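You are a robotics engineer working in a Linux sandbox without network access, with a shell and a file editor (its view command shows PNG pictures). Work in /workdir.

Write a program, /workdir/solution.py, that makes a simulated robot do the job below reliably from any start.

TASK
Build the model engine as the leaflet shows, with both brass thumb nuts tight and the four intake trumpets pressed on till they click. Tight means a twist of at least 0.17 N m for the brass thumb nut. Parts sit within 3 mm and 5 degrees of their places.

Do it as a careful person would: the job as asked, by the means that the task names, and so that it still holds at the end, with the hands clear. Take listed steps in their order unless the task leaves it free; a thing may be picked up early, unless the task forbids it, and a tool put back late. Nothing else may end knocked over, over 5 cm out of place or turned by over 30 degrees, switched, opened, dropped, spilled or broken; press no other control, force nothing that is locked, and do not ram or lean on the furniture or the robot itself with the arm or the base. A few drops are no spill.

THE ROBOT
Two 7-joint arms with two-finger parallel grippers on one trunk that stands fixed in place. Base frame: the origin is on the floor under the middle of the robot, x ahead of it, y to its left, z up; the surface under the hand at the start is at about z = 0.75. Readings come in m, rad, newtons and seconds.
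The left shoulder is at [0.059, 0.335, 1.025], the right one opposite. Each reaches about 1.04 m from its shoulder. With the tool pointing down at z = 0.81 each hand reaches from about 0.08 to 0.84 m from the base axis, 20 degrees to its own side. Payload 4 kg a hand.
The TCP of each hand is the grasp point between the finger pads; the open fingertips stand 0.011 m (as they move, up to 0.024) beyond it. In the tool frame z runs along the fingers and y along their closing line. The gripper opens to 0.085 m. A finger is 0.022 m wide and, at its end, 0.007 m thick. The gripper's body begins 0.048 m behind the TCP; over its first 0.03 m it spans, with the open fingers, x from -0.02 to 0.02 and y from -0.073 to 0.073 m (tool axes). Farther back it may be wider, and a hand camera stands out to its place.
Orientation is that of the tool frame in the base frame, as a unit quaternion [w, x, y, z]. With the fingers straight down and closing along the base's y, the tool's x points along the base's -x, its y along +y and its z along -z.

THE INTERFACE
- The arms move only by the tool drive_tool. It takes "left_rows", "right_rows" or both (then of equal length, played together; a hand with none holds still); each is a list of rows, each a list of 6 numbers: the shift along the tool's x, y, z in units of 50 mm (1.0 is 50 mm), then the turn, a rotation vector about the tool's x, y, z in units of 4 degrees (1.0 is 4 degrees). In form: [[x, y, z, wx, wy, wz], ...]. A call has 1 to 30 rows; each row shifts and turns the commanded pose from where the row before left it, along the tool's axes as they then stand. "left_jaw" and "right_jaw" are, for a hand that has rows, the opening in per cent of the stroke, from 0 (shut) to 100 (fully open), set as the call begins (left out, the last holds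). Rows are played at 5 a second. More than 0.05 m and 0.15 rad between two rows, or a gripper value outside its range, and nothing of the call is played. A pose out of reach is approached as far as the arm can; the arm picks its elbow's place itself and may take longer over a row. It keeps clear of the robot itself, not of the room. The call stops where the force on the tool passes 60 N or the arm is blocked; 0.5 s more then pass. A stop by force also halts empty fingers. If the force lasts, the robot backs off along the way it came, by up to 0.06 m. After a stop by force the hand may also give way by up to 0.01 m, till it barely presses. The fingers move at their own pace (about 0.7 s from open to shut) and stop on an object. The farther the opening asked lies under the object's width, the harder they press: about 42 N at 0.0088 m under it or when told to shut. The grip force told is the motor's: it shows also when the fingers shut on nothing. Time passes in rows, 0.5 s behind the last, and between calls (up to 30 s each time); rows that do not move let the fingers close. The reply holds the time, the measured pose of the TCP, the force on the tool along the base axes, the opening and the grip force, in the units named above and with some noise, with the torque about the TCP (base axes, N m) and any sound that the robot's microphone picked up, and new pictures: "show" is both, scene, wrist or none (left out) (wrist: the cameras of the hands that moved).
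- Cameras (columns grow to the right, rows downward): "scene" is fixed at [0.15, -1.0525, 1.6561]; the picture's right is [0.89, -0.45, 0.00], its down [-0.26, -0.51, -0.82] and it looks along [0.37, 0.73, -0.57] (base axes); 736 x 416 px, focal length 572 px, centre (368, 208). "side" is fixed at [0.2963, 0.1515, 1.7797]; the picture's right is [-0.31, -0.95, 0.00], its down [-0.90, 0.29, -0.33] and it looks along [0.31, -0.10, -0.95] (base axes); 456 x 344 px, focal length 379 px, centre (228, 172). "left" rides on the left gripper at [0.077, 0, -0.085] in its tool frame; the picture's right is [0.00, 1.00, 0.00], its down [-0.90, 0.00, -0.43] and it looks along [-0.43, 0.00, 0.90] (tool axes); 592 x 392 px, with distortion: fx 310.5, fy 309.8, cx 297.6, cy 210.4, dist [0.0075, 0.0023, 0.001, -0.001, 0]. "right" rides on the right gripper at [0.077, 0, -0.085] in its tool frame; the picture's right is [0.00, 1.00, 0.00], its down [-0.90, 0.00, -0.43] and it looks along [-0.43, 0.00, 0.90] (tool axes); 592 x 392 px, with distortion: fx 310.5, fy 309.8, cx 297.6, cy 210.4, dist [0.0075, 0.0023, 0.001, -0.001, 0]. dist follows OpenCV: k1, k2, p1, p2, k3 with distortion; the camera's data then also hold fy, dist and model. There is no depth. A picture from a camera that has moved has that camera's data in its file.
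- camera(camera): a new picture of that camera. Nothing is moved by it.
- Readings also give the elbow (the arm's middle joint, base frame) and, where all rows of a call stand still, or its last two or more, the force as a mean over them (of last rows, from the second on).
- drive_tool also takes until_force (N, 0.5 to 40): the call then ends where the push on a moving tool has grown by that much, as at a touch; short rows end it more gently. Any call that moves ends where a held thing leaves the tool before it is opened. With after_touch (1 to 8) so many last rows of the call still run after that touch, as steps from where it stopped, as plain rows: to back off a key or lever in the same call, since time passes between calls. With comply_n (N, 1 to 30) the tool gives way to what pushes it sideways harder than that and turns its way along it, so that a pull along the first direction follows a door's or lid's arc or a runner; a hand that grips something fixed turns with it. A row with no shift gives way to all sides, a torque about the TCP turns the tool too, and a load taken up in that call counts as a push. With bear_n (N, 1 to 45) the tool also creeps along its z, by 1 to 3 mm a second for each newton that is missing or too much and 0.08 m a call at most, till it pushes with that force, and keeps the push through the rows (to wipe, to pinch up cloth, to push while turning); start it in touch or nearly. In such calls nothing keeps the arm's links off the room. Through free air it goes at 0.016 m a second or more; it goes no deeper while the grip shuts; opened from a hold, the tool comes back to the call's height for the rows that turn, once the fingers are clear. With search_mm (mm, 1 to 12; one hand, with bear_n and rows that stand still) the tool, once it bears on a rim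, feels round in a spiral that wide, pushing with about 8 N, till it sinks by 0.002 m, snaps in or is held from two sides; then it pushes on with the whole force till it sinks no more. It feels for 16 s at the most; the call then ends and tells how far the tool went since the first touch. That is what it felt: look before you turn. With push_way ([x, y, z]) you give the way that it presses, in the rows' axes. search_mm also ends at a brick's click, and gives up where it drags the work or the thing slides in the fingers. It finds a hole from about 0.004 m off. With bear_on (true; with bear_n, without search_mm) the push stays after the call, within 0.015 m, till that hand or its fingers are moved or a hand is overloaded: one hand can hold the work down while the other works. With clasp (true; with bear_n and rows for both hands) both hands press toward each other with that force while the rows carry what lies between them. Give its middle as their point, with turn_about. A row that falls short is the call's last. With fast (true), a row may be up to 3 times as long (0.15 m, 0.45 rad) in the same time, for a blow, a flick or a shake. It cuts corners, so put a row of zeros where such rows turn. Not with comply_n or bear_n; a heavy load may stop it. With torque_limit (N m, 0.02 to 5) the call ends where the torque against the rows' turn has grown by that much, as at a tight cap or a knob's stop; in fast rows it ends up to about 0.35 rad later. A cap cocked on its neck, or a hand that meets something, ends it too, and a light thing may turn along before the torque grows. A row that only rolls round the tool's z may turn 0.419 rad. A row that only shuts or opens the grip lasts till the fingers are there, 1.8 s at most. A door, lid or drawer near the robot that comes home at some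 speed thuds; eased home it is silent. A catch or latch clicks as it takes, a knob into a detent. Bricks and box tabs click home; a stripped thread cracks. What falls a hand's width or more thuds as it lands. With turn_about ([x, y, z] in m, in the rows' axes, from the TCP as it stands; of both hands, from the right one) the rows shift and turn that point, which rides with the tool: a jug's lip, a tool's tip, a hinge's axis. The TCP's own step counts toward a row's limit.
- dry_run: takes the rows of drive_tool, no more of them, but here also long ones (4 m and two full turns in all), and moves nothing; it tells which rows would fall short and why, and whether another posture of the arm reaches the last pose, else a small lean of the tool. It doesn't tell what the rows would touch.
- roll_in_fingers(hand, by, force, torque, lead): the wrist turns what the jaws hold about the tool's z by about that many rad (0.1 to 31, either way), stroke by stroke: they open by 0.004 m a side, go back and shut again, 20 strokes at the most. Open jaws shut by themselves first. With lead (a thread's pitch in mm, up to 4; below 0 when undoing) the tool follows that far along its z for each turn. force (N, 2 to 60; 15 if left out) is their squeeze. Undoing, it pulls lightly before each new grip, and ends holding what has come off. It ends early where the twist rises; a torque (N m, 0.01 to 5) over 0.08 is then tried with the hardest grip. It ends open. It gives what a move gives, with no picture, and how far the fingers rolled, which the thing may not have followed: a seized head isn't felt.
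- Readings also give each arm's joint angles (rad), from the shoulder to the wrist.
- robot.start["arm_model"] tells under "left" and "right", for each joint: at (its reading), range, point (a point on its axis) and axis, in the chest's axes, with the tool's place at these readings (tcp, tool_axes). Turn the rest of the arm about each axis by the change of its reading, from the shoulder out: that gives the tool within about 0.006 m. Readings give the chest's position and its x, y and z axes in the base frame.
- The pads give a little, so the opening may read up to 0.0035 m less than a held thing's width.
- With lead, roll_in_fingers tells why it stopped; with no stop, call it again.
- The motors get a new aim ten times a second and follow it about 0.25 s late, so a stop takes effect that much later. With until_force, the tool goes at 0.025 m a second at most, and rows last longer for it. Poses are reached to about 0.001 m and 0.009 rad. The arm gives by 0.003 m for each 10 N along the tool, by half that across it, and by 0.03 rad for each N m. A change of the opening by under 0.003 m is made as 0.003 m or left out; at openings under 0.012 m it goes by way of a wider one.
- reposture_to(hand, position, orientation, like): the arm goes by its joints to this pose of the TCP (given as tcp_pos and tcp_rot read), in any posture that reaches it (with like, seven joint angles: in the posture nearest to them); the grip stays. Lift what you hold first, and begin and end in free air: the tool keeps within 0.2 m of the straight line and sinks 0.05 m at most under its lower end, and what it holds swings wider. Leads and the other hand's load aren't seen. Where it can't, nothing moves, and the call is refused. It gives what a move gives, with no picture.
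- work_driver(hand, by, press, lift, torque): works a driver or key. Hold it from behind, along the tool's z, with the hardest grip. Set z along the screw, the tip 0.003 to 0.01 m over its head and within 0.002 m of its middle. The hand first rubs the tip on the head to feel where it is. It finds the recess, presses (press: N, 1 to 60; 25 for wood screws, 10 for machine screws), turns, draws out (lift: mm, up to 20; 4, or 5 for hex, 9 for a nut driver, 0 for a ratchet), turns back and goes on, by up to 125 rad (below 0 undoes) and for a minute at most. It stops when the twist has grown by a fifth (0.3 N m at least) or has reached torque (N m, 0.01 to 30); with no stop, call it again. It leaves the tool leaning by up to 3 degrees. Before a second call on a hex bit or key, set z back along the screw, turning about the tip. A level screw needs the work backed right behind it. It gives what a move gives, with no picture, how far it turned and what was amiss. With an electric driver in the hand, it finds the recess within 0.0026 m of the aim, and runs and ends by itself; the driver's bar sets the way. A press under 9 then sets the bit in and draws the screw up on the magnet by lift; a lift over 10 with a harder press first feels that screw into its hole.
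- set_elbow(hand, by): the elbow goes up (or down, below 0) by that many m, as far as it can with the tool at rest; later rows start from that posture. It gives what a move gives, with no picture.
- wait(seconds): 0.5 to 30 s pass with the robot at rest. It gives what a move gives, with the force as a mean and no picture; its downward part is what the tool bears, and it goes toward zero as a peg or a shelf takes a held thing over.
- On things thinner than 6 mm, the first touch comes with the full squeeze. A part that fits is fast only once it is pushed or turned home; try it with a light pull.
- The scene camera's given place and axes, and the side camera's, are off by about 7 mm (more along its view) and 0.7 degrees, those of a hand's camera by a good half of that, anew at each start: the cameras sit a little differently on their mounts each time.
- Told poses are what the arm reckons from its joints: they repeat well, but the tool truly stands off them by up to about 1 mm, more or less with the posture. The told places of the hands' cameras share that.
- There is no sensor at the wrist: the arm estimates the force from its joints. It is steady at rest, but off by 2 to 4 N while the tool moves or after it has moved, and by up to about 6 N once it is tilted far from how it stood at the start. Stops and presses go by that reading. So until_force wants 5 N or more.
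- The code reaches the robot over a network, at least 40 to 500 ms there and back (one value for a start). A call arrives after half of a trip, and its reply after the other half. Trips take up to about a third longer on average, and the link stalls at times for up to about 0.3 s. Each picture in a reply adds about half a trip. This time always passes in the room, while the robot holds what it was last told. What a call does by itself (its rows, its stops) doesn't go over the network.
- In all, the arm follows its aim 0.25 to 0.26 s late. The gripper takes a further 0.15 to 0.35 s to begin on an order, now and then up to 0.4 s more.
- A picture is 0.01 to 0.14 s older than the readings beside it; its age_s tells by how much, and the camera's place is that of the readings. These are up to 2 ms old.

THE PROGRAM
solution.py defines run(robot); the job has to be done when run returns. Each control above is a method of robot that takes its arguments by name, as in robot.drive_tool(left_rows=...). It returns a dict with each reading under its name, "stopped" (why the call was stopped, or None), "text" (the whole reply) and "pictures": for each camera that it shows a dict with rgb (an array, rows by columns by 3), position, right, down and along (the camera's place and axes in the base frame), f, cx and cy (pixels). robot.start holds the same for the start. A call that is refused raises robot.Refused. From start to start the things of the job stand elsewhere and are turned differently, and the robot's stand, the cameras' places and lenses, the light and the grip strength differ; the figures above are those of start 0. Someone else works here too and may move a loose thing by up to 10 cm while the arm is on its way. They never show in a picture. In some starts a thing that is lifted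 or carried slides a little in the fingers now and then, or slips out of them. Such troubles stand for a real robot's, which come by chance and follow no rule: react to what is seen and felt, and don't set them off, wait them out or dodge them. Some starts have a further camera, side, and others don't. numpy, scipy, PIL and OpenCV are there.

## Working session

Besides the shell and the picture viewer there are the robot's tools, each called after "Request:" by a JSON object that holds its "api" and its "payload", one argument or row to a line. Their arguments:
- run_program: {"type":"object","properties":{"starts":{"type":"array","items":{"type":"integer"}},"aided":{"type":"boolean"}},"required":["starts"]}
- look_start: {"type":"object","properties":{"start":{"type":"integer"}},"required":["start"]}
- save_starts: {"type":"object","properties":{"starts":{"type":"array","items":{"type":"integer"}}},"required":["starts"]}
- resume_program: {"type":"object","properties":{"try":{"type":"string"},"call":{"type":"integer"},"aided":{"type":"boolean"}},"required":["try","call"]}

Start 0 reads:
t: 0.0
left_tcp_pos: [0.5059, 0.1986, 1.0159]
left_tcp_rot: [0.0, -0.002, 1.0, 0.0]
left_wrist_force: [0.0, 0.0, 0.0]
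left_ft_torque: [0.0, 0.0, 0.0]
left_gripper_width: 0.0853
left_gripper_force: 0.1
left_joint angles: [-0.201, 0.513, -0.785, 1.435, 0.365, 1.346, 2.536]
left_elbow: [0.2569, 0.377, 1.3941]
right_tcp_pos: [0.5005, -0.211, 1.0148]
right_tcp_rot: [0.0, 0.0, 1.0, 0.0]
right_wrist_force: [0.0, 0.0, 0.0]
right_ft_torque: [0.0, 0.0, 0.0]
right_gripper_width: 0.0853
right_gripper_force: 0.0
right_joint angles: [-0.312, 0.541, -0.941, 1.464, 0.44, 1.358, 2.489]
right_elbow: [0.2599, -0.4031, 1.388]
chest position: [-0.0001, 0.0, 1.0247]
chest axes: [[1.0, 0.0004, 0.0], [-0.0004, 1.0, 0.0], [0.0, 0.0, 1.0]]
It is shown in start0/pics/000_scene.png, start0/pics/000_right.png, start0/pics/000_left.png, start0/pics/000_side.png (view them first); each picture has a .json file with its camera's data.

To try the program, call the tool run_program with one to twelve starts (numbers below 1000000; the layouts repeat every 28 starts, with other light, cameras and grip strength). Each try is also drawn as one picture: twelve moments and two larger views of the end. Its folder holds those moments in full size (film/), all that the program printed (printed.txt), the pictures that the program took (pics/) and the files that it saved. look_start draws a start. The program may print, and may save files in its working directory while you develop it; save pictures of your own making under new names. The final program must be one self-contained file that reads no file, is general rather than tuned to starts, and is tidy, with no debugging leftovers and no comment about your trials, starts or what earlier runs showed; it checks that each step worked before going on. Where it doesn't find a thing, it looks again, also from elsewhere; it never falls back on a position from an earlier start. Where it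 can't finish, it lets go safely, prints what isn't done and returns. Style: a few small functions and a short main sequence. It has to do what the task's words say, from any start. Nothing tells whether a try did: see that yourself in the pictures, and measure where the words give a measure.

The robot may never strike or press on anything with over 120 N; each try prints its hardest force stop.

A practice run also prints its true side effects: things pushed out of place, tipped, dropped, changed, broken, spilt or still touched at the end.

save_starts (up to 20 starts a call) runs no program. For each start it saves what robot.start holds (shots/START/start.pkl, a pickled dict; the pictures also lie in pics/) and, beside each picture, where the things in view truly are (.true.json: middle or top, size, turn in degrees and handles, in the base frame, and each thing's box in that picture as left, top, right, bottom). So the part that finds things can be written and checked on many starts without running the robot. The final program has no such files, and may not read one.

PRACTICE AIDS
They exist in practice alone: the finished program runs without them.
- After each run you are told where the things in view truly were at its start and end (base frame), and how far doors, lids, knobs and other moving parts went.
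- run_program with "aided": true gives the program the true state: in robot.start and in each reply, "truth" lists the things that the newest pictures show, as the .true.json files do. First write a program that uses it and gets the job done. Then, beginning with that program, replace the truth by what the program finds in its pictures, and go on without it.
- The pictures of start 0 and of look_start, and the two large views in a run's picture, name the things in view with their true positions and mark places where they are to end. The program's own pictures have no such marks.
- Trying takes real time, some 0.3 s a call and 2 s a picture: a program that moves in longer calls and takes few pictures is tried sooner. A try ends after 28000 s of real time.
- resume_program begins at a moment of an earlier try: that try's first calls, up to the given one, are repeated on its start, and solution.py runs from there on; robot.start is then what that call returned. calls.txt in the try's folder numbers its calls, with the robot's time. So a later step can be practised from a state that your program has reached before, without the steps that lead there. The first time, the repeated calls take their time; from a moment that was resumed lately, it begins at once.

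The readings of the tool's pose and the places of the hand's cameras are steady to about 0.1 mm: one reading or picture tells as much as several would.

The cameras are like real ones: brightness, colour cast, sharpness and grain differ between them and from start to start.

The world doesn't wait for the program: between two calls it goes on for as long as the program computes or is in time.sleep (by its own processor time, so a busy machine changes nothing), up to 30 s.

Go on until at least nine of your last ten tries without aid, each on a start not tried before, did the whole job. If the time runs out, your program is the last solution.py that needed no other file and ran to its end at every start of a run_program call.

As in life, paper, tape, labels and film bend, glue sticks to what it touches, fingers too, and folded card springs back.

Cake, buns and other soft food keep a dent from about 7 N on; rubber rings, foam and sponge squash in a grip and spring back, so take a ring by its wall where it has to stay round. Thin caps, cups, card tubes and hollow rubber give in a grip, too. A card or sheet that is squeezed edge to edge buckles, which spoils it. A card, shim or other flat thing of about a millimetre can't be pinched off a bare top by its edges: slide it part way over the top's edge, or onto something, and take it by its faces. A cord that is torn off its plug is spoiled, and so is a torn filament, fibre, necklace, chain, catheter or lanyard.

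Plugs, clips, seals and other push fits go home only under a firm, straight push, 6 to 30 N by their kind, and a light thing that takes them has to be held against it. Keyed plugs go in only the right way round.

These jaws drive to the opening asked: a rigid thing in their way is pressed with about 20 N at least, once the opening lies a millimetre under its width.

```bash
cd /workdir; ls -laR . | head -50; cat start0/pics/*.json; nproc; free -g; python3 -V; pip list 2>/dev/null
```

```text
.:
total 16
drwxr-xr-x  4 agent agent 4096 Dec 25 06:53 .
drwxr-xr-x 22 root  root  4096 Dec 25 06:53 ..
drwxr-xr-x  2 agent agent 4096 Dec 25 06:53 pics
drwxr-xr-x  3 agent agent 4096 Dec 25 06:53 start0

./pics:
total 8
drwxr-xr-x 2 agent agent 4096 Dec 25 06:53 .
drwxr-xr-x 4 agent agent 4096 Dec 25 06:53 ..

./start0:
total 12
drwxr-xr-x 3 agent agent 4096 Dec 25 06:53 .
drwxr-xr-x 4 agent agent 4096 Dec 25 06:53 ..
drwxr-xr-x 2 agent agent 4096 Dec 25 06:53 pics

./start0/pics:
total 1436
drwxr-xr-x 2 agent agent   4096 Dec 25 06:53 .
drwxr-xr-x 3 agent agent   4096 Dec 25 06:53 ..
-rw-r--r-- 1 agent agent    270 Jan  1  1970 000_left.json
-rw-r--r-- 1 agent agent 356651 Jan  1  1970 000_left.png
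-rw-r--r-- 1 agent agent    272 Jan  1  1970 000_right.json
-rw-r--r-- 1 agent agent 316311 Jan  1  1970 000_right.png
-rw-r--r-- 1 agent agent    195 Jan  1  1970 000_scene.json
-rw-r--r-- 1 agent agent 482855 Jan  1  1970 000_scene.png
-rw-r--r-- 1 agent agent    197 Jan  1  1970 000_side.json
-rw-r--r-- 1 agent agent 281380 Jan  1  1970 000_side.png
{"position": [0.4291, 0.1985, 1.1004], "right": [-0.003, 1.0, 0.0013], "down": [0.9026, 0.0021, 0.4306], "along": [0.4306, 0.0025, -0.9026], "f": 310.5, "cx": 297.6, "cy": 210.4, "fy": 309.8, "dist": [0.0075, 0.0023, 0.001, -0.001, 0], "model": "radial", "age_s": 0.041}{"position": [0.4228, -0.2107, 1.0988], "right": [0.0001, 1.0, 0.0011], "down": [0.9026, -0.0006, 0.4306], "along": [0.4306, 0.0009, -0.9026], "f": 310.5, "cx": 297.6, "cy": 210.4, "fy": 309.8, "dist": [0.0075, 0.0023, 0.001, -0.001, 0], "model": "radial", "age_s": 0.036}{"position": [0.15, -1.0525, 1.6561], "right": [0.8924, -0.4513, 0.0], "down": [-0.2574, -0.509, -0.8214], "along": [0.3707, 0.733, -0.5704], "f": 571.5, "cx": 368.0, "cy": 208.0, "age_s": 0.025}{"position": [0.2963, 0.1515, 1.7797], "right": [-0.309, -0.9511, 0.0], "down": [-0.8991, 0.2921, -0.326], "along": [0.3101, -0.1007, -0.9454], "f": 378.7, "cx": 228.0, "cy": 172.0, "age_s": 0.029}2
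               total        used        free      shared  buff/cache   available
Mem:               3           0           3           0           0           3
Swap:              0           0           0
Python 3.13.15
```

View /workdir/start0/pics/000_scene.png

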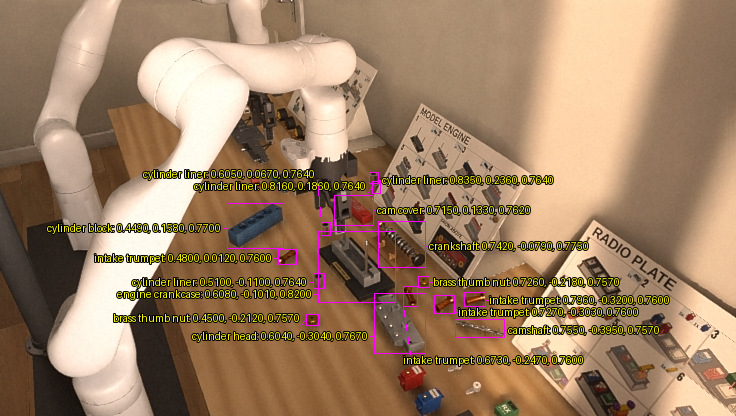

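View /workdir/start0/pics/000_right.png

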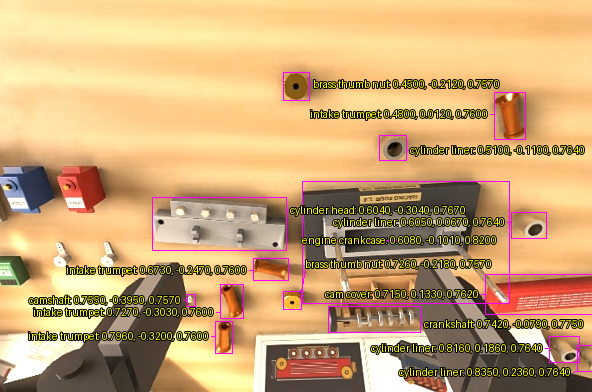

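View /workdir/start0/pics/000_left.png

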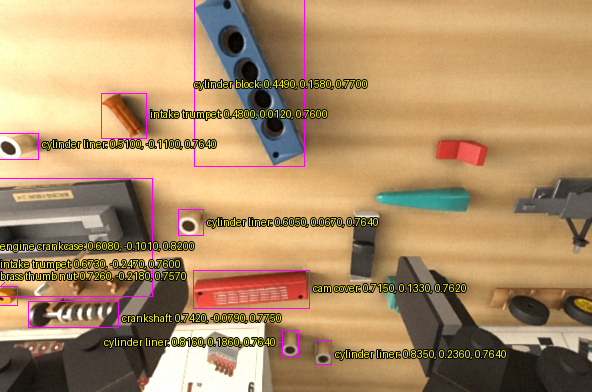

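View /workdir/start0/pics/000_side.png

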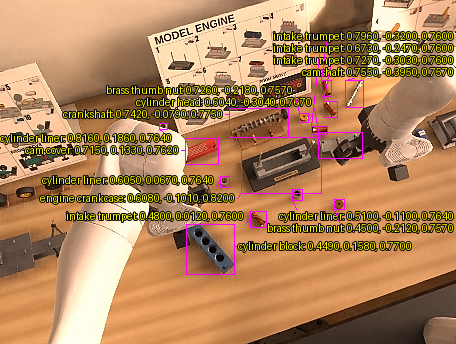

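Request:
{"api": "save_starts", "payload": {
  "starts": [0,1,2,3,4,5,6,7,8,9,10,11,12,13,14,15,16,17,18,19]
}}

```text
shots/0: start.pkl, pics/000_scene.true.json, pics/000_right.true.json, pics/000_left.true.json, pics/000_side.true.json
shots/1: start.pkl, pics/000_scene.true.json, pics/000_right.true.json, pics/000_left.true.json, pics/000_side.true.json
shots/2: start.pkl, pics/000_scene.true.json, pics/000_right.true.json, pics/000_left.true.json, pics/000_side.true.json
shots/3: start.pkl, pics/000_scene.true.json, pics/000_right.true.json, pics/000_left.true.json, pics/000_side.true.json
shots/4: start.pkl, pics/000_scene.true.json, pics/000_right.true.json, pics/000_left.true.json, pics/000_side.true.json
shots/5: start.pkl, pics/000_scene.true.json, pics/000_right.true.json, pics/000_left.true.json, pics/000_side.true.json
shots/6: start.pkl, pics/000_scene.true.json, pics/000_right.true.json, pics/000_left.true.json, pics/000_side.true.json
shots/7: start.pkl, pics/000_scene.true.json, pics/000_right.true.json, pics/000_left.true.json, pics/000_side.true.json
shots/8: start.pkl, pics/000_scene.true.json, pics/000_right.true.json, pics/000_left.true.json, pics/000_side.true.json
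shots/9: start.pkl, pics/000_scene.true.json, pics/000_right.true.json, pics/000_left.true.json, pics/000_side.true.json
shots/10: start.pkl, pics/000_scene.true.json, pics/000_right.true.json, pics/000_left.true.json, pics/000_side.true.json
shots/11: start.pkl, pics/000_scene.true.json, pics/000_right.true.json, pics/000_left.true.json, pics/000_side.true.json
shots/12: start.pkl, pics/000_scene.true.json, pics/000_right.true.json, pics/000_left.true.json, pics/000_side.true.json
shots/13: start.pkl, pics/000_scene.true.json, pics/000_right.true.json, pics/000_left.true.json, pics/000_side.true.json
shots/14: start.pkl, pics/000_scene.true.json, pics/000_right.true.json, pics/000_left.true.json, pics/000_side.true.json
shots/15: start.pkl, pics/000_scene.true.json, pics/000_right.true.json, pics/000_left.true.json, pics/000_side.true.json
shots/16: start.pkl, pics/000_scene.true.json, pics/000_right.true.json, pics/000_left.true.json, pics/000_side.true.json
shots/17: start.pkl, pics/000_scene.true.json, pics/000_right.true.json, pics/000_left.true.json, pics/000_side.true.json
shots/18: start.pkl, pics/000_scene.true.json, pics/000_right.true.json, pics/000_left.true.json, pics/000_side.true.json
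shots/19: start.pkl, pics/000_scene.true.json, pics/000_right.true.json, pics/000_left.true.json, pics/000_side.true.json
```

Request:
{"api": "save_starts", "payload": {
  "starts": [20,21,22,23,24,25,26,27]
}}

```text
shots/20: start.pkl, pics/000_scene.true.json, pics/000_right.true.json, pics/000_left.true.json, pics/000_side.true.json
shots/21: start.pkl, pics/000_scene.true.json, pics/000_right.true.json, pics/000_left.true.json, pics/000_side.true.json
shots/22: start.pkl, pics/000_scene.true.json, pics/000_right.true.json, pics/000_left.true.json, pics/000_side.true.json
shots/23: start.pkl, pics/000_scene.true.json, pics/000_right.true.json, pics/000_left.true.json, pics/000_side.true.json
shots/24: start.pkl, pics/000_scene.true.json, pics/000_right.true.json, pics/000_left.true.json, pics/000_side.true.json
shots/25: start.pkl, pics/000_scene.true.json, pics/000_right.true.json, pics/000_left.true.json, pics/000_side.true.json
shots/26: start.pkl, pics/000_scene.true.json, pics/000_right.true.json, pics/000_left.true.json, pics/000_side.true.json
shots/27: start.pkl, pics/000_scene.true.json, pics/000_right.true.json, pics/000_left.true.json, pics/000_side.true.json
```

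```bash
cd /workdir; ls shots/0 shots/0/pics; cat shots/0/pics/000_scene.true.json; echo; cat shots/0/pics/000_right.true.json; python3 -c "
import pickle
s=pickle.load(open('shots/0/start.pkl','rb'))
for k,v in s.items():
    if k=='pictures':
        for n,p in v.items(): print(n,{a:(b.shape if hasattr(b,'shape') else b) for a,b in p.items()})
    else: print(k,v)
"; python3 -c "
import numpy, scipy, cv2, PIL; print(numpy.__version__, scipy.__version__, cv2.__version__, PIL.__version__)
import importlib.metadata as m
print([d.metadata['Name'] for d in m.distributions()])"; which gcc g++ cc
```

```text
shots/0:
pics
start.pkl

shots/0/pics:
000_left.json
000_left.png
000_left.true.json
000_right.json
000_right.png
000_right.true.json
000_scene.json
000_scene.png
000_scene.true.json
000_side.json
000_side.png
000_side.true.json
{"time_s": 0.0, "things": [{"name": "engine crankcase", "centre": [0.608, -0.101, 0.82], "size": [0.204, 0.096, 0.139], "yaw": -86.0, "tilt": 0, "foot_top_z": [0.75, 0.889], "box": [318, 231, 395, 302]}, {"name": "crankshaft", "centre": [0.742, -0.079, 0.775], "size": [0.177, 0.033, 0.033], "yaw": -87.0, "tilt": 0, "foot_top_z": [0.758, 0.792], "box": [378, 221, 425, 267]}, {"name": "cylinder block", "centre": [0.449, 0.158, 0.77], "size": [0.156, 0.036, 0.04], "yaw": -156.0, "tilt": 0, "foot_top_z": [0.75, 0.79], "box": [227, 203, 283, 248]}, {"name": "cylinder liner", "centre": [0.835, 0.236, 0.764], "size": [0.023, 0.023, 0.028], "yaw": 45.0, "tilt": 0, "foot_top_z": [0.75, 0.778], "box": [369, 172, 378, 183]}, {"name": "cylinder liner", "centre": [0.816, 0.186, 0.764], "size": [0.023, 0.023, 0.028], "yaw": 139.0, "tilt": 0, "foot_top_z": [0.75, 0.778], "box": [372, 181, 380, 193]}, {"name": "cylinder liner", "centre": [0.605, 0.067, 0.764], "size":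 [0.023, 0.023, 0.028], "yaw": -81.0, "tilt": 0, "foot_top_z": [0.75, 0.778], "box": [321, 222, 330, 235]}, {"name": "cylinder liner", "centre": [0.51, -0.11, 0.764], "size": [0.023, 0.023, 0.028], "yaw": -155.0, "tilt": 0, "foot_top_z": [0.75, 0.778], "box": [313, 273, 324, 288]}, {"name": "cylinder head", "centre": [0.604, -0.304, 0.767], "size": [0.156, 0.057, 0.033], "yaw": -95.0, "tilt": 0, "foot_top_z": [0.75, 0.783], "box": [374, 293, 425, 353]}, {"name": "camshaft", "centre": [0.755, -0.395, 0.757], "size": [0.102, 0.015, 0.015], "yaw": -49.0, "tilt": 0, "foot_top_z": [0.75, 0.765], "box": [455, 319, 504, 337]}, {"name": "cam cover", "centre": [0.715, 0.133, 0.762], "size": [0.156, 0.034, 0.024], "yaw": -84.0, "tilt": 0, "foot_top_z": [0.75, 0.774], "box": [334, 195, 373, 225]}, {"name": "brass thumb nut", "centre": [0.726, -0.218, 0.757], "size": [0.024, 0.024, 0.015], "yaw": -43.0, "tilt": 0, "foot_top_z": [0.75, 0.765], "box": [418, 276, 429, 287]}, {"name": "brass thumb nut", "centre": [0.45, -0.212, 0.757], "size": [0.024, 0.024, 0.015], "yaw": 15.0, "tilt": 0, "foot_top_z": [0.75, 0.765], "box": [306, 314, 318, 325]}, {"name": "intake trumpet", "centre": [0.48, 0.012, 0.76], "size": [0.022, 0.021, 0.042], "yaw": -62.0, "tilt": 88, "foot_top_z": [0.748, 0.771], "box": [278, 249, 296, 264]}, {"name": "intake trumpet", "centre": [0.727, -0.303, 0.76], "size": [0.022, 0.021, 0.042], "yaw": 102.0, "tilt": 88, "foot_top_z": [0.748, 0.771], "box": [434, 295, 454, 313]}, {"name": "intake trumpet", "centre": [0.673, -0.247, 0.76], "size": [0.022, 0.021, 0.042], "yaw": 165.0, "tilt": 88, "foot_top_z": [0.748, 0.771], "box": [403, 286, 417, 306]}, {"name": "intake trumpet", "centre": [0.796, -0.32, 0.76], "size": [0.022, 0.021, 0.042], "yaw": 82.0, "tilt": 88, "foot_top_z":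 [0.748, 0.771], "box": [464, 292, 485, 306]}]}
{"time_s": 0.0, "things": [{"name": "engine crankcase", "centre": [0.608, -0.101, 0.82], "size": [0.204, 0.096, 0.139], "yaw": -86.0, "tilt": 0, "foot_top_z": [0.75, 0.889], "box": [302, 181, 509, 303]}, {"name": "crankshaft", "centre": [0.742, -0.079, 0.775], "size": [0.177, 0.033, 0.033], "yaw": -87.0, "tilt": 0, "foot_top_z": [0.758, 0.792], "box": [328, 306, 420, 332]}, {"name": "cylinder block", "centre": [0.449, 0.158, 0.77], "size": [0.156, 0.036, 0.04], "yaw": -156.0, "tilt": 0, "foot_top_z": [0.75, 0.79]}, {"name": "cylinder liner", "centre": [0.835, 0.236, 0.764], "size": [0.023, 0.023, 0.028], "yaw": 45.0, "tilt": 0, "foot_top_z": [0.75, 0.778], "box": [577, 345, 608, 371]}, {"name": "cylinder liner", "centre": [0.816, 0.186, 0.764], "size": [0.023, 0.023, 0.028], "yaw": 139.0, "tilt": 0, "foot_top_z": [0.75, 0.778], "box": [549, 336, 579, 362]}, {"name": "cylinder liner", "centre": [0.605, 0.067, 0.764], "size": [0.023, 0.023, 0.028], "yaw": -81.0, "tilt": 0, "foot_top_z": [0.75, 0.778], "box": [511, 212, 546, 238]}, {"name": "cylinder liner", "centre": [0.51, -0.11, 0.764], "size": [0.023, 0.023, 0.028], "yaw": -155.0, "tilt": 0, "foot_top_z": [0.75, 0.778], "box": [379, 135, 406, 160]}, {"name": "cylinder head", "centre": [0.604, -0.304, 0.767], "size": [0.156, 0.057, 0.033], "yaw": -95.0, "tilt": 0, "foot_top_z": [0.75, 0.783], "box": [152, 197, 286, 250]}, {"name": "camshaft", "centre": [0.755, -0.395, 0.757], "size": [0.102, 0.015, 0.015], "yaw": -49.0, "tilt": 0, "foot_top_z": [0.75, 0.765], "box": [187, 294, 195, 306]}, {"name": "cam cover", "centre": [0.715, 0.133, 0.762], "size": [0.156, 0.034, 0.024], "yaw": -84.0, "tilt": 0, "foot_top_z": [0.75, 0.774], "box": [485, 274, 618, 314]}, {"name": "brass thumb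 nut", "centre": [0.726, -0.218, 0.757], "size": [0.024, 0.024, 0.015], "yaw": -43.0, "tilt": 0, "foot_top_z": [0.75, 0.765], "box": [283, 291, 301, 309]}, {"name": "brass thumb nut", "centre": [0.45, -0.212, 0.757], "size": [0.024, 0.024, 0.015], "yaw": 15.0, "tilt": 0, "foot_top_z": [0.75, 0.765], "box": [283, 72, 309, 100]}, {"name": "intake trumpet", "centre": [0.48, 0.012, 0.76], "size": [0.022, 0.021, 0.042], "yaw": -62.0, "tilt": 88, "foot_top_z": [0.748, 0.771], "box": [494, 92, 525, 139]}, {"name": "intake trumpet", "centre": [0.727, -0.303, 0.76], "size": [0.022, 0.021, 0.042], "yaw": 102.0, "tilt": 88, "foot_top_z": [0.748, 0.771], "box": [220, 284, 243, 318]}, {"name": "intake trumpet", "centre": [0.673, -0.247, 0.76], "size": [0.022, 0.021, 0.042], "yaw": 165.0, "tilt": 88, "foot_top_z": [0.748, 0.771], "box": [253, 258, 288, 280]}, {"name": "intake trumpet", "centre": [0.796, -0.32, 0.76], "size": [0.022, 0.021, 0.042], "yaw": 82.0, "tilt": 88, "foot_top_z": [0.748, 0.771], "box": [215, 321, 232, 353]}]}stopped None
text t: 0.0
left_tcp_pos: [0.5059, 0.1986, 1.0159]
left_tcp_rot: [0.0, -0.002, 1.0, 0.0]
left_wrist_force: [0.0, 0.0, 0.0]
left_ft_torque: [0.0, 0.0, 0.0]
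left_gripper_width: 0.0853
left_gripper_force: 0.1
left_joint angles: [-0.201, 0.513, -0.785, 1.435, 0.365, 1.346, 2.536]
left_elbow: [0.2569, 0.377, 1.3941]
right_tcp_pos: [0.5005, -0.211, 1.0148]
right_tcp_rot: [0.0, 0.0, 1.0, 0.0]
right_wrist_force: [0.0, 0.0, 0.0]
right_ft_torque: [0.0, 0.0, 0.0]
right_gripper_width: 0.0853
right_gripper_force: 0.0
right_joint angles: [-0.312, 0.541, -0.941, 1.464, 0.44, 1.358, 2.489]
right_elbow: [0.2599, -0.4031, 1.388]
chest position: [-0.0001, 0.0, 1.0247]
chest axes: [[1.0, 0.0004, 0.0], [-0.0004, 1.0, 0.0], [0.0, 0.0, 1.0]]
t 0.0
left_tcp_pos [0.5059, 0.1986, 1.0159]
left_tcp_rot [0.0, -0.002, 1.0, 0.0]
left_wrist_force [0.0, 0.0, 0.0]
left_ft_torque [0.0, 0.0, 0.0]
left_gripper_width 0.0853
left_gripper_force 0.1
left_joint angles [-0.201, 0.513, -0.785, 1.435, 0.365, 1.346, 2.536]
left_elbow [0.2569, 0.377, 1.3941]
right_tcp_pos [0.5005, -0.211, 1.0148]
right_tcp_rot [0.0, 0.0, 1.0, 0.0]
right_wrist_force [0.0, 0.0, 0.0]
right_ft_torque [0.0, 0.0, 0.0]
right_gripper_width 0.0853
right_gripper_force 0.0
right_joint angles [-0.312, 0.541, -0.941, 1.464, 0.44, 1.358, 2.489]
right_elbow [0.2599, -0.4031, 1.388]
chest position [-0.0001, 0.0, 1.0247]
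chest axes [[1.0, 0.0004, 0.0], [-0.0004, 1.0, 0.0], [0.0, 0.0, 1.0]]
scene {'position': (3,), 'right': (3,), 'down': (3,), 'along': (3,), 'f': 571.5, 'cx': 368.0, 'cy': 208.0, 'age_s': 0.025, 'rgb': (416, 736, 3)}
right {'position': (3,), 'right': (3,), 'down': (3,), 'along': (3,), 'f': 310.5, 'cx': 297.6, 'cy': 210.4, 'fy': 309.8, 'dist': (5,), 'model': 'radial', 'age_s': 0.036, 'rgb': (392, 592, 3)}
left {'position': (3,), 'right': (3,), 'down': (3,), 'along': (3,), 'f': 310.5, 'cx': 297.6, 'cy': 210.4, 'fy': 309.8, 'dist': (5,), 'model': 'radial', 'age_s': 0.041, 'rgb': (392, 592, 3)}
side {'position': (3,), 'right': (3,), 'down': (3,), 'along': (3,), 'f': 378.7, 'cx': 228.0, 'cy': 172.0, 'age_s': 0.029, 'rgb': (344, 456, 3)}
arm_model {'left': {'at': [-0.20019, 0.51278, -0.78627, 1.43396, 0.36425, 1.34495, 2.53579], 'range': [[-3.05433, 3.05433], [-2.19911, 2.19911], [-3.05433, 3.05433], [0.03491, 2.53073], [-3.05433, 3.05433], [-2.04204, 2.04204], [-3.05433, 3.05433]], 'point': [[0.06, 0.33, -0.1284], [0.0589, 0.3353, 0.0], [0.1588, 0.362, 0.1833], [0.257, 0.3774, 0.3688], [0.4214, 0.257, 0.3243], [0.5063, 0.1983, 0.3005], [0.5061, 0.1982, 0.133]], 'axis': [[0.0, 0.0, -1.0], [-0.1988, 0.98, 0.0], [0.4808, 0.0975, 0.8714], [0.4639, 0.815, -0.3472], [0.8027, -0.5525, -0.2245], [0.567, 0.8237, 0.0], [-0.0005, 0.0003, -1.0]], 'slides': [False, False, False, False, False, False, False], 'tcp': [0.5061, 0.1983, -0.009], 'tool_axes': [[-1.0, -0.0029, 0.0005], [-0.0029, 1.0, 0.0003], [-0.0005, 0.0003, -1.0]]}, 'right': {'at': [-0.31259, 0.54158, -0.94091, 1.46468, 0.43982, 1.35839, 2.48919], 'range': [[-3.05433, 3.05433], [-2.19911, 2.19911], [-3.05433, 3.05433], [0.03491, 2.53073], [-3.05433, 3.05433], [-2.04204, 2.04204], [-3.05433, 3.05433]], 'point': [[0.06, -0.33, -0.1284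], [0.0583, -0.3351, 0.0], [0.1596, -0.3745, 0.1803], [0.2598, -0.403, 0.3632], [0.4186, -0.2743, 0.3218], [0.5007, -0.2113, 0.2995], [0.5005, -0.2112, 0.132]], 'axis': [[0.0, 0.0, 1.0], [0.3075, 0.9515, 0.0], [-0.4906, 0.1585, -0.8569], [-0.4778, 0.7734, 0.4166], [-0.7766, -0.5935, 0.2112], [-0.6071, 0.7946, 0.0005], [0.0006, -0.0001, 1.0]], 'slides': [False, False, False, False, False, False, False], 'tcp': [0.5004, -0.2111, -0.01], 'tool_axes': [[-1.0, -0.0001, 0.0006], [-0.0001, 1.0, 0.0001], [-0.0006, 0.0001, -1.0]]}}
2.3.5 1.16.1 4.12.0 12.3.0
['opencv-python-headless', 'PyOpenGL', 'scipy', 'pillow', 'fsspec', 'numpy', 'absl-py', 'glfw', 'mujoco', 'etils', 'typing_extensions', 'importlib_resources', 'zipp']which: no gcc in (/usr/local/sbin:/usr/local/bin:/usr/sbin:/usr/bin:/sbin:/bin)
which: no g++ in (/usr/local/sbin:/usr/local/bin:/usr/sbin:/usr/bin:/sbin:/bin)
which: no cc in (/usr/local/sbin:/usr/local/bin:/usr/sbin:/usr/bin:/sbin:/bin)
```

View /workdir/shots/0/pics/000_scene.png

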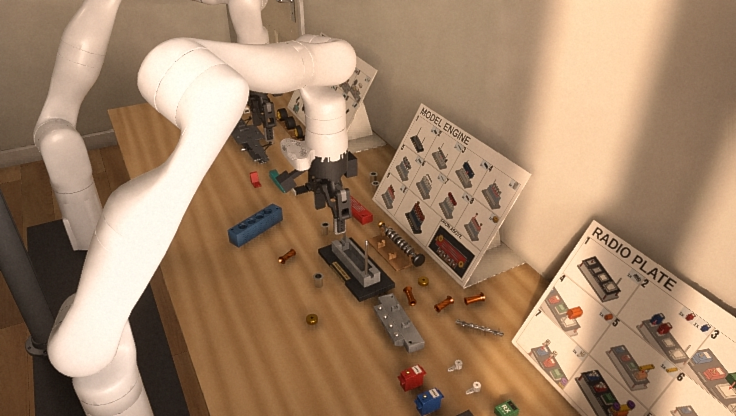

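```bash
cd /workdir; mkdir -p dev view; cat > dev/truthtab.py <<'E'
import json,glob,pickle,numpy as np
for s in range(28):
    st=pickle.load(open(f'shots/{s}/start.pkl','rb'))
    best=[]
    for f in glob.glob(f'shots/{s}/pics/*.true.json'):
        t=json.load(open(f))['things']
        if len(t)>len(best): best=t
    print('---',s,list(st['pictures']),np.round(st['left_tcp_pos'],2),np.round(st['right_tcp_pos'],2),st['chest position'],len(best))
    print('  '+'; '.join(f"{t['name'].split()[-1]} {t['centre'][0]:.2f},{t['centre'][1]:.2f} y{t['yaw']:.0f}"+(f" t{t['tilt']}" if t['tilt'] else '') for t in best), best[0]['foot_top_z'], best[0]['size'])
E
python3 dev/truthtab.py
python3 - <<'E'
import cv2,numpy as np
for k in range(0,3):
    ims=[cv2.imread(f'/workdir/shots/{s}/pics/000_scene.png') for s in range(1+k*6,7+k*6)]
    cv2.imwrite(f'/workdir/view/m{k}.png',np.vstack([np.hstack(ims[i:i+2]) for i in (0,2,4)]))
E
```

```text
--- 0 ['scene', 'right', 'left', 'side'] [0.51 0.2  1.02] [ 0.5  -0.21  1.01] [-0.0001, 0.0, 1.0247] 16
  crankcase 0.61,-0.10 y-86; crankshaft 0.74,-0.08 y-87; block 0.45,0.16 y-156; liner 0.83,0.24 y45; liner 0.82,0.19 y139; liner 0.60,0.07 y-81; liner 0.51,-0.11 y-155; head 0.60,-0.30 y-95; camshaft 0.76,-0.40 y-49; cover 0.71,0.13 y-84; nut 0.73,-0.22 y-43; nut 0.45,-0.21 y15; trumpet 0.48,0.01 y-62 t88; trumpet 0.73,-0.30 y102 t88; trumpet 0.67,-0.25 y165 t88; trumpet 0.80,-0.32 y82 t88 [0.75, 0.889] [0.204, 0.096, 0.139]
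--- 1 ['scene', 'right', 'left', 'side'] [0.5  0.37 1.01] [ 0.52 -0.16  1.03] [-0.0, 0.0001, 1.0249] 16
  crankcase 0.59,0.12 y-90; crankshaft 0.75,0.11 y-82; block 0.55,0.39 y159; liner 0.77,0.40 y56; liner 0.74,0.25 y-88; liner 0.60,0.30 y-89; liner 0.42,0.08 y61; head 0.51,-0.10 y-89; camshaft 0.48,0.19 y151; cover 0.69,0.32 y-95; nut 0.67,-0.01 y169; nut 0.72,-0.05 y-6; trumpet 0.71,-0.14 y-84 t88; trumpet 0.82,-0.16 y159 t88; trumpet 0.58,-0.04 y5 t88; trumpet 0.74,-0.19 y90 t88 [0.75, 0.889] [0.204, 0.096, 0.139]
--- 2 ['scene', 'right', 'left', 'side'] [0.49 0.22 1.02] [ 0.44 -0.13  1.04] [-0.0001, 0.0001, 1.0247] 16
  crankcase 0.47,0.01 y-124; crankshaft 0.72,0.00 y-98; block 0.63,0.32 y178; liner 0.53,0.24 y142; liner 0.47,0.20 y-16; liner 0.82,0.28 y30; liner 0.57,0.15 y82; head 0.58,-0.20 y-86; camshaft 0.69,0.01 y-98; cover 0.67,0.24 y168; nut 0.51,-0.15 y-102; nut 0.37,-0.15 y-129; trumpet 0.68,-0.25 y162 t88; trumpet 0.69,-0.13 y-51 t88; trumpet 0.72,-0.32 y81 t88; trumpet 0.62,0.07 y-20 t88 [0.75, 0.889] [0.204, 0.096, 0.139]
--- 3 ['scene', 'right', 'left', 'side'] [0.42 0.19 1.1 ] [ 0.43 -0.16  1.08] [0.0001, 0.0, 1.025] 16
  crankcase 0.59,0.07 y-90; crankshaft 0.74,-0.04 y-94 t4; block 0.59,0.31 y-85; liner 0.46,0.23 y-41; liner 0.68,0.29 y137; liner 0.44,0.16 y114; liner 0.58,-0.08 y180; head 0.56,-0.19 y-90; camshaft 0.51,0.08 y69; cover 0.76,0.29 y-93; nut 0.46,-0.09 y167; nut 0.64,-0.25 y67; trumpet 0.64,-0.07 y-90; trumpet 0.42,0.09 y139 t88; trumpet 0.65,-0.16 y48 t88; trumpet 0.71,-0.17 y13 t88 [0.75, 0.889] [0.204, 0.096, 0.139]
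--- 4 ['scene', 'right', 'left', 'side'] [0.48 0.26 1.  ] [ 0.43 -0.17  1.1 ] [-0.0001, 0.0, 1.0248] 16
  crankcase 0.59,0.02 y-90; crankshaft 0.75,0.01 y-88; block 0.48,0.22 y-149; liner 0.54,0.35 y-98; liner 0.48,-0.00 y-175; liner 0.78,0.37 y103; liner 0.76,0.15 y2; head 0.48,-0.23 y176; camshaft 0.71,-0.11 y-179; cover 0.71,0.23 y-84; nut 0.81,-0.31 y58; nut 0.71,-0.21 y47; trumpet 0.58,-0.13 y132 t88; trumpet 0.42,0.02 y39 t88; trumpet 0.70,-0.31 y-100 t88; trumpet 0.65,-0.16 y-3 t88 [0.75, 0.889] [0.204, 0.096, 0.139]
--- 5 ['scene', 'right', 'left', 'side'] [0.44 0.13 1.08] [ 0.43 -0.16  1.07] [-0.0, -0.0001, 1.0247] 16
  crankcase 0.60,-0.12 y-83; crankshaft 0.74,-0.08 y-90; block 0.59,0.10 y-82; liner 0.44,0.10 y-100; liner 0.52,0.18 y-27; liner 0.52,0.14 y7; liner 0.77,0.20 y71; head 0.73,-0.40 y83; camshaft 0.48,-0.07 y61; cover 0.68,0.09 y-93; nut 0.39,-0.30 y-30; nut 0.51,-0.28 y-62; trumpet 0.41,-0.02 y-77 t88; trumpet 0.68,-0.28 y-47 t88; trumpet 0.61,-0.30 y122 t88; trumpet 0.74,-0.23 y8 t88 [0.75, 0.889] [0.204, 0.096, 0.139]
--- 6 ['scene', 'right', 'left', 'side'] [0.41 0.2  1.08] [ 0.53 -0.26  1.  ] [0.0001, 0.0, 1.0248] 16
  crankcase 0.59,0.02 y-90; crankshaft 0.72,-0.00 y-93; block 0.47,0.16 y0; liner 0.46,0.22 y99; liner 0.74,0.12 y-47; liner 0.69,0.16 y92; liner 0.47,0.08 y-120; head 0.57,-0.18 y-95; camshaft 0.39,-0.04 y-65; cover 0.66,0.27 y-99; nut 0.68,-0.13 y-102; nut 0.41,-0.10 y113; trumpet 0.72,-0.23 y-95 t88; trumpet 0.82,-0.25 y133 t88; trumpet 0.48,-0.02 y-60 t88; trumpet 0.71,-0.29 y100 t88 [0.75, 0.889] [0.204, 0.096, 0.139]
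--- 7 ['scene', 'right', 'left', 'side'] [0.5  0.38 1.  ] [ 0.53 -0.1   1.  ] [0.0001, -0.0002, 1.0248] 16
  crankcase 0.59,0.12 y-90; crankshaft 0.74,0.09 y-93; block 0.46,0.35 y-15; liner 0.76,0.46 y-86; liner 0.61,0.26 y148; liner 0.46,0.20 y-57; liner 0.60,0.31 y-7; head 0.72,-0.19 y176; camshaft 0.51,0.01 y-83; cover 0.73,0.30 y-87; nut 0.72,-0.10 y-8; nut 0.49,-0.08 y-127; trumpet 0.67,0.26 y-55 t88; trumpet 0.68,-0.02 y110 t88; trumpet 0.48,0.12 y38 t88; trumpet 0.52,-0.14 y134 t88 [0.75, 0.889] [0.204, 0.096, 0.139]
--- 8 ['scene', 'right', 'left', 'side'] [0.43 0.33 1.05] [ 0.52 -0.16  1.03] [-0.0001, -0.0, 1.0249] 16
  crankcase 0.43,0.17 y-82; crankshaft 0.73,-0.00 y-86; block 0.61,0.04 y-92; liner 0.72,0.34 y-1; liner 0.54,-0.01 y115; liner 0.54,0.05 y119; liner 0.62,0.24 y148; head 0.60,-0.18 y-79; camshaft 0.68,-0.10 y-100 t12; cover 0.69,0.19 y-99; nut 0.51,-0.09 y67; nut 0.63,-0.30 y-112; trumpet 0.74,-0.25 y-63 t88; trumpet 0.48,-0.32 y-48 t88; trumpet 0.42,-0.20 y-24 t88; trumpet 0.74,-0.16 y-167 t88 [0.75, 0.889] [0.204, 0.096, 0.139]
--- 9 ['scene', 'right', 'left', 'side'] [0.49 0.39 1.08] [ 0.37 -0.03  1.05] [0.0, 0.0001, 1.0248] 16
  crankcase 0.59,0.07 y-90; crankshaft 0.74,0.06 y-90; block 0.42,0.06 y94; liner 0.40,0.18 y20; liner 0.48,0.15 y-65; liner 0.48,0.26 y67; liner 0.46,0.38 y38; head 0.56,-0.19 y-35; camshaft 0.67,0.12 y-84; cover 0.67,0.29 y-72; nut 0.69,-0.08 y12; nut 0.68,-0.18 y10; trumpet 0.55,0.23 y79 t88; trumpet 0.48,-0.33 y-87 t88; trumpet 0.75,-0.25 y-41 t88; trumpet 0.75,-0.08 y-53 t88 [0.75, 0.889] [0.204, 0.096, 0.139]
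--- 10 ['scene', 'right', 'left', 'side'] [0.46 0.28 1.08] [ 0.43 -0.17  1.1 ] [-0.0, 0.0, 1.0247] 16
  crankcase 0.61,0.03 y-88; crankshaft 0.74,0.02 y-90; block 0.59,0.26 y-95; liner 0.66,0.27 y-104; liner 0.48,0.07 y-70; liner 0.68,-0.12 y109; liner 0.39,0.23 y-60; head 0.49,-0.22 y-5; camshaft 0.78,-0.23 y-11; cover 0.72,0.22 y-83; nut 0.44,-0.06 y40; nut 0.64,-0.30 y-116; trumpet 0.63,-0.20 y123 t88; trumpet 0.60,-0.14 y-112 t88; trumpet 0.71,-0.18 y8 t88; trumpet 0.71,-0.29 y-62 t88 [0.75, 0.889] [0.204, 0.096, 0.139]
--- 11 ['scene', 'right', 'left', 'side'] [0.45 0.3  1.08] [ 0.44 -0.12  1.06] [-0.0001, 0.0, 1.0248] 16
  crankcase 0.59,0.12 y-90; crankshaft 0.75,0.12 y-91; block 0.55,0.36 y35; liner 0.55,0.26 y-83; liner 0.51,0.13 y180; liner 0.84,0.39 y125; liner 0.48,0.22 y93; head 0.64,-0.18 y-2; camshaft 0.67,0.15 y-89; cover 0.69,0.34 y-80; nut 0.58,-0.04 y80; nut 0.49,-0.07 y-142; trumpet 0.83,-0.15 y27 t88; trumpet 0.75,-0.02 y-156 t88; trumpet 0.69,-0.05 y-27 t88; trumpet 0.69,-0.11 y-79 t88 [0.75, 0.889] [0.204, 0.096, 0.139]
--- 12 ['scene', 'right', 'left', 'side'] [0.48 0.26 1.05] [ 0.51 -0.18  1.01] [0.0, 0.0, 1.0246] 16
  crankcase 0.59,0.02 y-90; crankshaft 0.74,0.01 y-86; block 0.61,0.26 y59; liner 0.40,0.09 y-34; liner 0.79,0.34 y32; liner 0.51,0.02 y103; liner 0.41,0.28 y167; head 0.47,-0.25 y-88; camshaft 0.68,-0.08 y-77; cover 0.72,0.26 y-96; nut 0.62,-0.12 y106; nut 0.75,-0.13 y38; trumpet 0.48,-0.04 y-171 t88; trumpet 0.52,-0.12 y-83 t88; trumpet 0.67,-0.20 y-81 t88; trumpet 0.63,-0.28 y-80 t88 [0.75, 0.889] [0.204, 0.096, 0.139]
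--- 13 ['scene', 'right', 'left', 'side'] [0.51 0.18 1.04] [ 0.46 -0.29  1.09] [-0.0, -0.0001, 1.0249] 16
  crankcase 0.60,-0.12 y89; crankshaft 0.74,-0.06 y-94; block 0.56,0.09 y-88; liner 0.43,0.16 y-77; liner 0.60,0.02 y74; liner 0.44,-0.15 y90; liner 0.67,0.04 y22; head 0.63,-0.39 y-178; camshaft 0.67,-0.10 y-90; cover 0.80,0.22 y77; nut 0.44,-0.09 y116; nut 0.44,-0.28 y-171; trumpet 0.69,-0.31 y128 t88; trumpet 0.50,-0.04 y-120 t88; trumpet 0.57,-0.28 y24 t88; trumpet 0.45,-0.36 y36 t88 [0.75, 0.889] [0.204, 0.096, 0.139]
--- 14 ['scene', 'right', 'left', 'side'] [0.5  0.22 1.06] [ 0.43 -0.17  1.09] [0.0001, 0.0002, 1.0249] 16
  crankcase 0.59,0.02 y-90; crankshaft 0.73,0.04 y-89; block 0.41,0.09 y81; liner 0.78,0.28 y148; liner 0.62,-0.12 y-21; liner 0.62,0.32 y68; liner 0.57,0.18 y18; head 0.46,-0.19 y148; camshaft 0.58,0.27 y-81; cover 0.69,0.24 y-94; nut 0.83,-0.25 y48; nut 0.48,0.06 y-38; trumpet 0.50,-0.05 y37 t88; trumpet 0.70,-0.17 y-116 t88; trumpet 0.49,-0.29 y-102 t88; trumpet 0.61,-0.29 y-9 t88 [0.75, 0.889] [0.204, 0.096, 0.139]
--- 15 ['scene', 'right', 'left', 'side'] [0.47 0.27 1.07] [ 0.51 -0.18  1.03] [0.0, -0.0001, 1.0249] 16
  crankcase 0.49,0.02 y1; crankshaft 0.70,-0.01 y-101; block 0.42,0.24 y44; liner 0.82,0.30 y-115; liner 0.54,0.19 y-100; liner 0.55,-0.08 y-164; liner 0.66,0.13 y5; head 0.63,-0.20 y-37; camshaft 0.65,0.20 y74; cover 0.72,0.23 y-90; nut 0.76,-0.23 y146; nut 0.41,-0.07 y29; trumpet 0.58,0.13 y-100 t88; trumpet 0.51,-0.15 y99 t88; trumpet 0.41,-0.21 y100 t88; trumpet 0.45,-0.32 y48 t88 [0.75, 0.889] [0.204, 0.096, 0.139]
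--- 16 ['scene', 'right', 'left', 'side'] [0.48 0.25 1.08] [ 0.45 -0.11  1.08] [0.0, 0.0, 1.0247] 16
  crankcase 0.60,0.04 y-94; crankshaft 0.73,0.04 y-91; block 0.46,0.22 y-71; liner 0.57,0.19 y2; liner 0.66,0.29 y18; liner 0.79,0.23 y-33; liner 0.49,0.10 y-88; head 0.37,-0.15 y8; camshaft 0.67,-0.13 y-26; cover 0.72,0.23 y-90; nut 0.58,-0.30 y11; nut 0.72,-0.31 y75; trumpet 0.68,-0.24 y72 t88; trumpet 0.42,-0.05 y-174 t88; trumpet 0.50,-0.10 y41 t88; trumpet 0.47,0.04 y130 t88 [0.75, 0.889] [0.204, 0.096, 0.139]
--- 17 ['scene', 'right', 'left', 'side'] [0.42 0.18 1.1 ] [ 0.44 -0.14  1.09] [0.0001, 0.0001, 1.025] 16
  crankcase 0.66,0.04 y-85; crankshaft 0.79,0.02 y-90; block 0.53,0.26 y-106; liner 0.73,0.25 y129; liner 0.56,0.07 y-105; liner 0.50,0.13 y78; liner 0.68,0.23 y11; head 0.55,-0.18 y-76; camshaft 0.74,0.07 y90 t4; cover 0.81,0.32 y-175; nut 0.65,-0.29 y-104; nut 0.77,-0.18 y62; trumpet 0.74,-0.30 y46 t88; trumpet 0.78,-0.11 y78 t88; trumpet 0.52,-0.02 y114 t88; trumpet 0.68,-0.22 y72 t88 [0.75, 0.889] [0.204, 0.096, 0.139]
--- 18 ['scene', 'right', 'left', 'side'] [0.42 0.19 1.09] [ 0.43 -0.17  1.06] [-0.0, -0.0001, 1.0249] 16
  crankcase 0.61,0.01 y-83; crankshaft 0.74,0.04 y-86; block 0.58,0.21 y-88; liner 0.43,0.18 y157; liner 0.64,0.32 y-67; liner 0.43,0.24 y-44; liner 0.42,0.05 y-114; head 0.42,-0.19 y-165; camshaft 0.50,0.07 y-111; cover 0.72,0.27 y-111; nut 0.46,-0.03 y4; nut 0.59,-0.17 y-174; trumpet 0.77,-0.28 y-75 t88; trumpet 0.64,-0.20 y-83 t88; trumpet 0.74,-0.13 y-162 t88; trumpet 0.50,-0.09 y72 t88 [0.75, 0.889] [0.204, 0.096, 0.139]
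--- 19 ['scene', 'right', 'left', 'side'] [0.5  0.21 1.01] [ 0.44 -0.13  1.06] [0.0001, -0.0001, 1.0251] 16
  crankcase 0.59,0.02 y-90; crankshaft 0.74,0.04 y-90; block 0.57,0.27 y-91; liner 0.64,0.20 y133; liner 0.38,0.21 y99; liner 0.48,0.02 y-20; liner 0.45,0.23 y-12; head 0.55,-0.20 y107; camshaft 0.71,0.04 y-90; cover 0.69,0.30 y20; nut 0.68,-0.17 y-82; nut 0.71,-0.12 y23; trumpet 0.70,-0.22 y90 t88; trumpet 0.42,-0.01 y49 t88; trumpet 0.69,-0.07 y98 t88; trumpet 0.77,-0.23 y155 t88 [0.75, 0.889] [0.204, 0.096, 0.139]
--- 20 ['scene', 'right', 'left', 'side'] [0.51 0.18 1.02] [ 0.47 -0.27  1.09] [0.0001, 0.0001, 1.0247] 16
  crankcase 0.51,-0.14 y4; crankshaft 0.71,-0.08 y-90; block 0.47,0.12 y122; liner 0.64,0.12 y-49; liner 0.74,0.13 y5; liner 0.65,0.05 y-106; liner 0.65,-0.20 y-13; head 0.46,-0.30 y-162; camshaft 0.64,-0.12 y88 t135; cover 0.76,0.22 y12; nut 0.69,-0.34 y83; nut 0.69,-0.26 y-35; trumpet 0.75,-0.25 y160 t88; trumpet 0.85,-0.34 y-100 t88; trumpet 0.71,-0.42 y129 t88; trumpet 0.60,-0.30 y98 t88 [0.75, 0.889] [0.204, 0.096, 0.139]
--- 21 ['scene', 'right', 'left', 'side'] [0.43 0.16 1.07] [ 0.5  -0.2   1.03] [0.0, 0.0, 1.0251] 16
  crankcase 0.62,-0.07 y-87; crankshaft 0.74,-0.08 y-87; block 0.59,0.14 y-89; liner 0.37,0.02 y150; liner 0.65,0.09 y131; liner 0.68,-0.23 y120; liner 0.65,0.17 y28; head 0.48,-0.26 y112; camshaft 0.50,-0.11 y-67; cover 0.80,0.18 y-178; nut 0.70,-0.42 y-168; nut 0.68,-0.36 y-163; trumpet 0.64,-0.30 y-79 t88; trumpet 0.61,-0.39 y-163 t88; trumpet 0.73,-0.36 y-165 t88; trumpet 0.75,-0.28 y30 t88 [0.75, 0.889] [0.204, 0.096, 0.139]
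--- 22 ['scene', 'right', 'left', 'side'] [0.5  0.22 1.04] [ 0.42 -0.2   1.09] [-0.0, 0.0, 1.0247] 16
  crankcase 0.60,-0.07 y-88; crankshaft 0.72,-0.13 y91 t4; block 0.46,0.17 y151; liner 0.77,0.26 y-149; liner 0.58,0.08 y150; liner 0.64,0.18 y-140; liner 0.67,0.24 y-75; head 0.57,-0.32 y-104; camshaft 0.66,0.09 y142; cover 0.45,-0.04 y-98; nut 0.70,-0.44 y-74; nut 0.70,-0.29 y74; trumpet 0.49,-0.18 y66 t88; trumpet 0.81,-0.37 y148 t88; trumpet 0.70,-0.35 y-133 t88; trumpet 0.76,-0.34 y-44 t88 [0.75, 0.889] [0.204, 0.096, 0.139]
--- 23 ['scene', 'right', 'left', 'side'] [0.42 0.2  1.08] [ 0.45 -0.11  1.09] [0.0, 0.0001, 1.0248] 16
  crankcase 0.48,0.16 y170; crankshaft 0.76,-0.03 y79 t45; block 0.44,0.27 y175; liner 0.65,0.22 y-62; liner 0.53,0.01 y-1; liner 0.85,0.37 y-58; liner 0.75,0.15 y-109; head 0.50,-0.22 y-174; camshaft 0.69,0.05 y-94; cover 0.72,0.28 y-90; nut 0.53,-0.13 y-115; nut 0.59,-0.15 y-167; trumpet 0.74,-0.15 y85 t88; trumpet 0.60,-0.06 y150 t88; trumpet 0.65,-0.17 y-140 t88; trumpet 0.89,-0.20 y-165 t88 [0.75, 0.889] [0.204, 0.096, 0.139]
--- 24 ['scene', 'right', 'left', 'side'] [0.53 0.34 1.  ] [ 0.45 -0.07  1.03] [0.0001, -0.0001, 1.0248] 16
  crankcase 0.59,0.05 y-90; crankshaft 0.76,0.08 y-87; block 0.60,0.27 y75; liner 0.44,0.23 y-148; liner 0.49,0.30 y-139; liner 0.45,0.41 y175; liner 0.47,0.06 y34; head 0.57,-0.15 y-88; camshaft 0.66,-0.20 y-126; cover 0.71,0.32 y-112; nut 0.72,-0.10 y-177; nut 0.75,-0.05 y143; trumpet 0.47,-0.04 y94 t88; trumpet 0.40,-0.17 y-111 t88; trumpet 0.65,-0.10 y-101 t88; trumpet 0.49,-0.09 y72 t88 [0.75, 0.889] [0.204, 0.096, 0.139]
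--- 25 ['scene', 'right', 'left', 'side'] [0.44 0.13 1.05] [ 0.42 -0.17  1.09] [0.0001, -0.0001, 1.0246] 16
  crankcase 0.60,-0.07 y93; crankshaft 0.73,-0.18 y-92; block 0.49,0.13 y-167; liner 0.42,0.25 y-59; liner 0.65,0.13 y-7; liner 0.54,-0.22 y54; liner 0.85,0.16 y-112; head 0.54,-0.29 y-177; camshaft 0.69,-0.18 y-92; cover 0.70,0.09 y-90; nut 0.84,-0.35 y-6; nut 0.75,-0.43 y-26; trumpet 0.65,-0.34 y-17 t88; trumpet 0.46,-0.04 y55 t88; trumpet 0.41,-0.17 y40 t88; trumpet 0.48,-0.19 y-172 t88 [0.75, 0.889] [0.204, 0.096, 0.139]
--- 26 ['scene', 'right', 'left', 'side'] [0.43 0.17 1.07] [ 0.49 -0.23  1.02] [0.0, -0.0001, 1.0248] 16
  crankcase 0.52,-0.10 y151; crankshaft 0.72,-0.10 y-106; block 0.59,0.17 y-98; liner 0.53,0.04 y127; liner 0.79,0.22 y-165; liner 0.61,0.06 y157; liner 0.47,0.08 y140; head 0.47,-0.31 y-98; camshaft 0.69,-0.09 y-106; cover 0.69,0.15 y-75; nut 0.86,-0.34 y10; nut 0.68,-0.36 y-30; trumpet 0.73,-0.30 y74 t88; trumpet 0.55,-0.23 y-67 t88; trumpet 0.60,-0.33 y76 t88; trumpet 0.63,-0.24 y178 t88 [0.75, 0.889] [0.204, 0.096, 0.139]
--- 27 ['scene', 'right', 'left', 'side'] [0.44 0.14 1.05] [ 0.43 -0.16  1.1 ] [0.0001, 0.0001, 1.0248] 16
  crankcase 0.57,0.01 y-94; crankshaft 0.73,0.03 y-86; block 0.54,0.21 y96; liner 0.61,0.29 y-4; liner 0.44,0.12 y-70; liner 0.61,0.17 y-37; liner 0.46,0.04 y-80; head 0.60,-0.22 y-72; camshaft 0.67,-0.04 y90 t45; cover 0.75,0.25 y93; nut 0.75,-0.10 y-49; nut 0.70,-0.12 y6; trumpet 0.82,-0.30 y29 t88; trumpet 0.76,-0.17 y114 t88; trumpet 0.45,-0.04 y77 t88; trumpet 0.77,-0.27 y9 t88 [0.75, 0.889] [0.204, 0.096, 0.139]
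```

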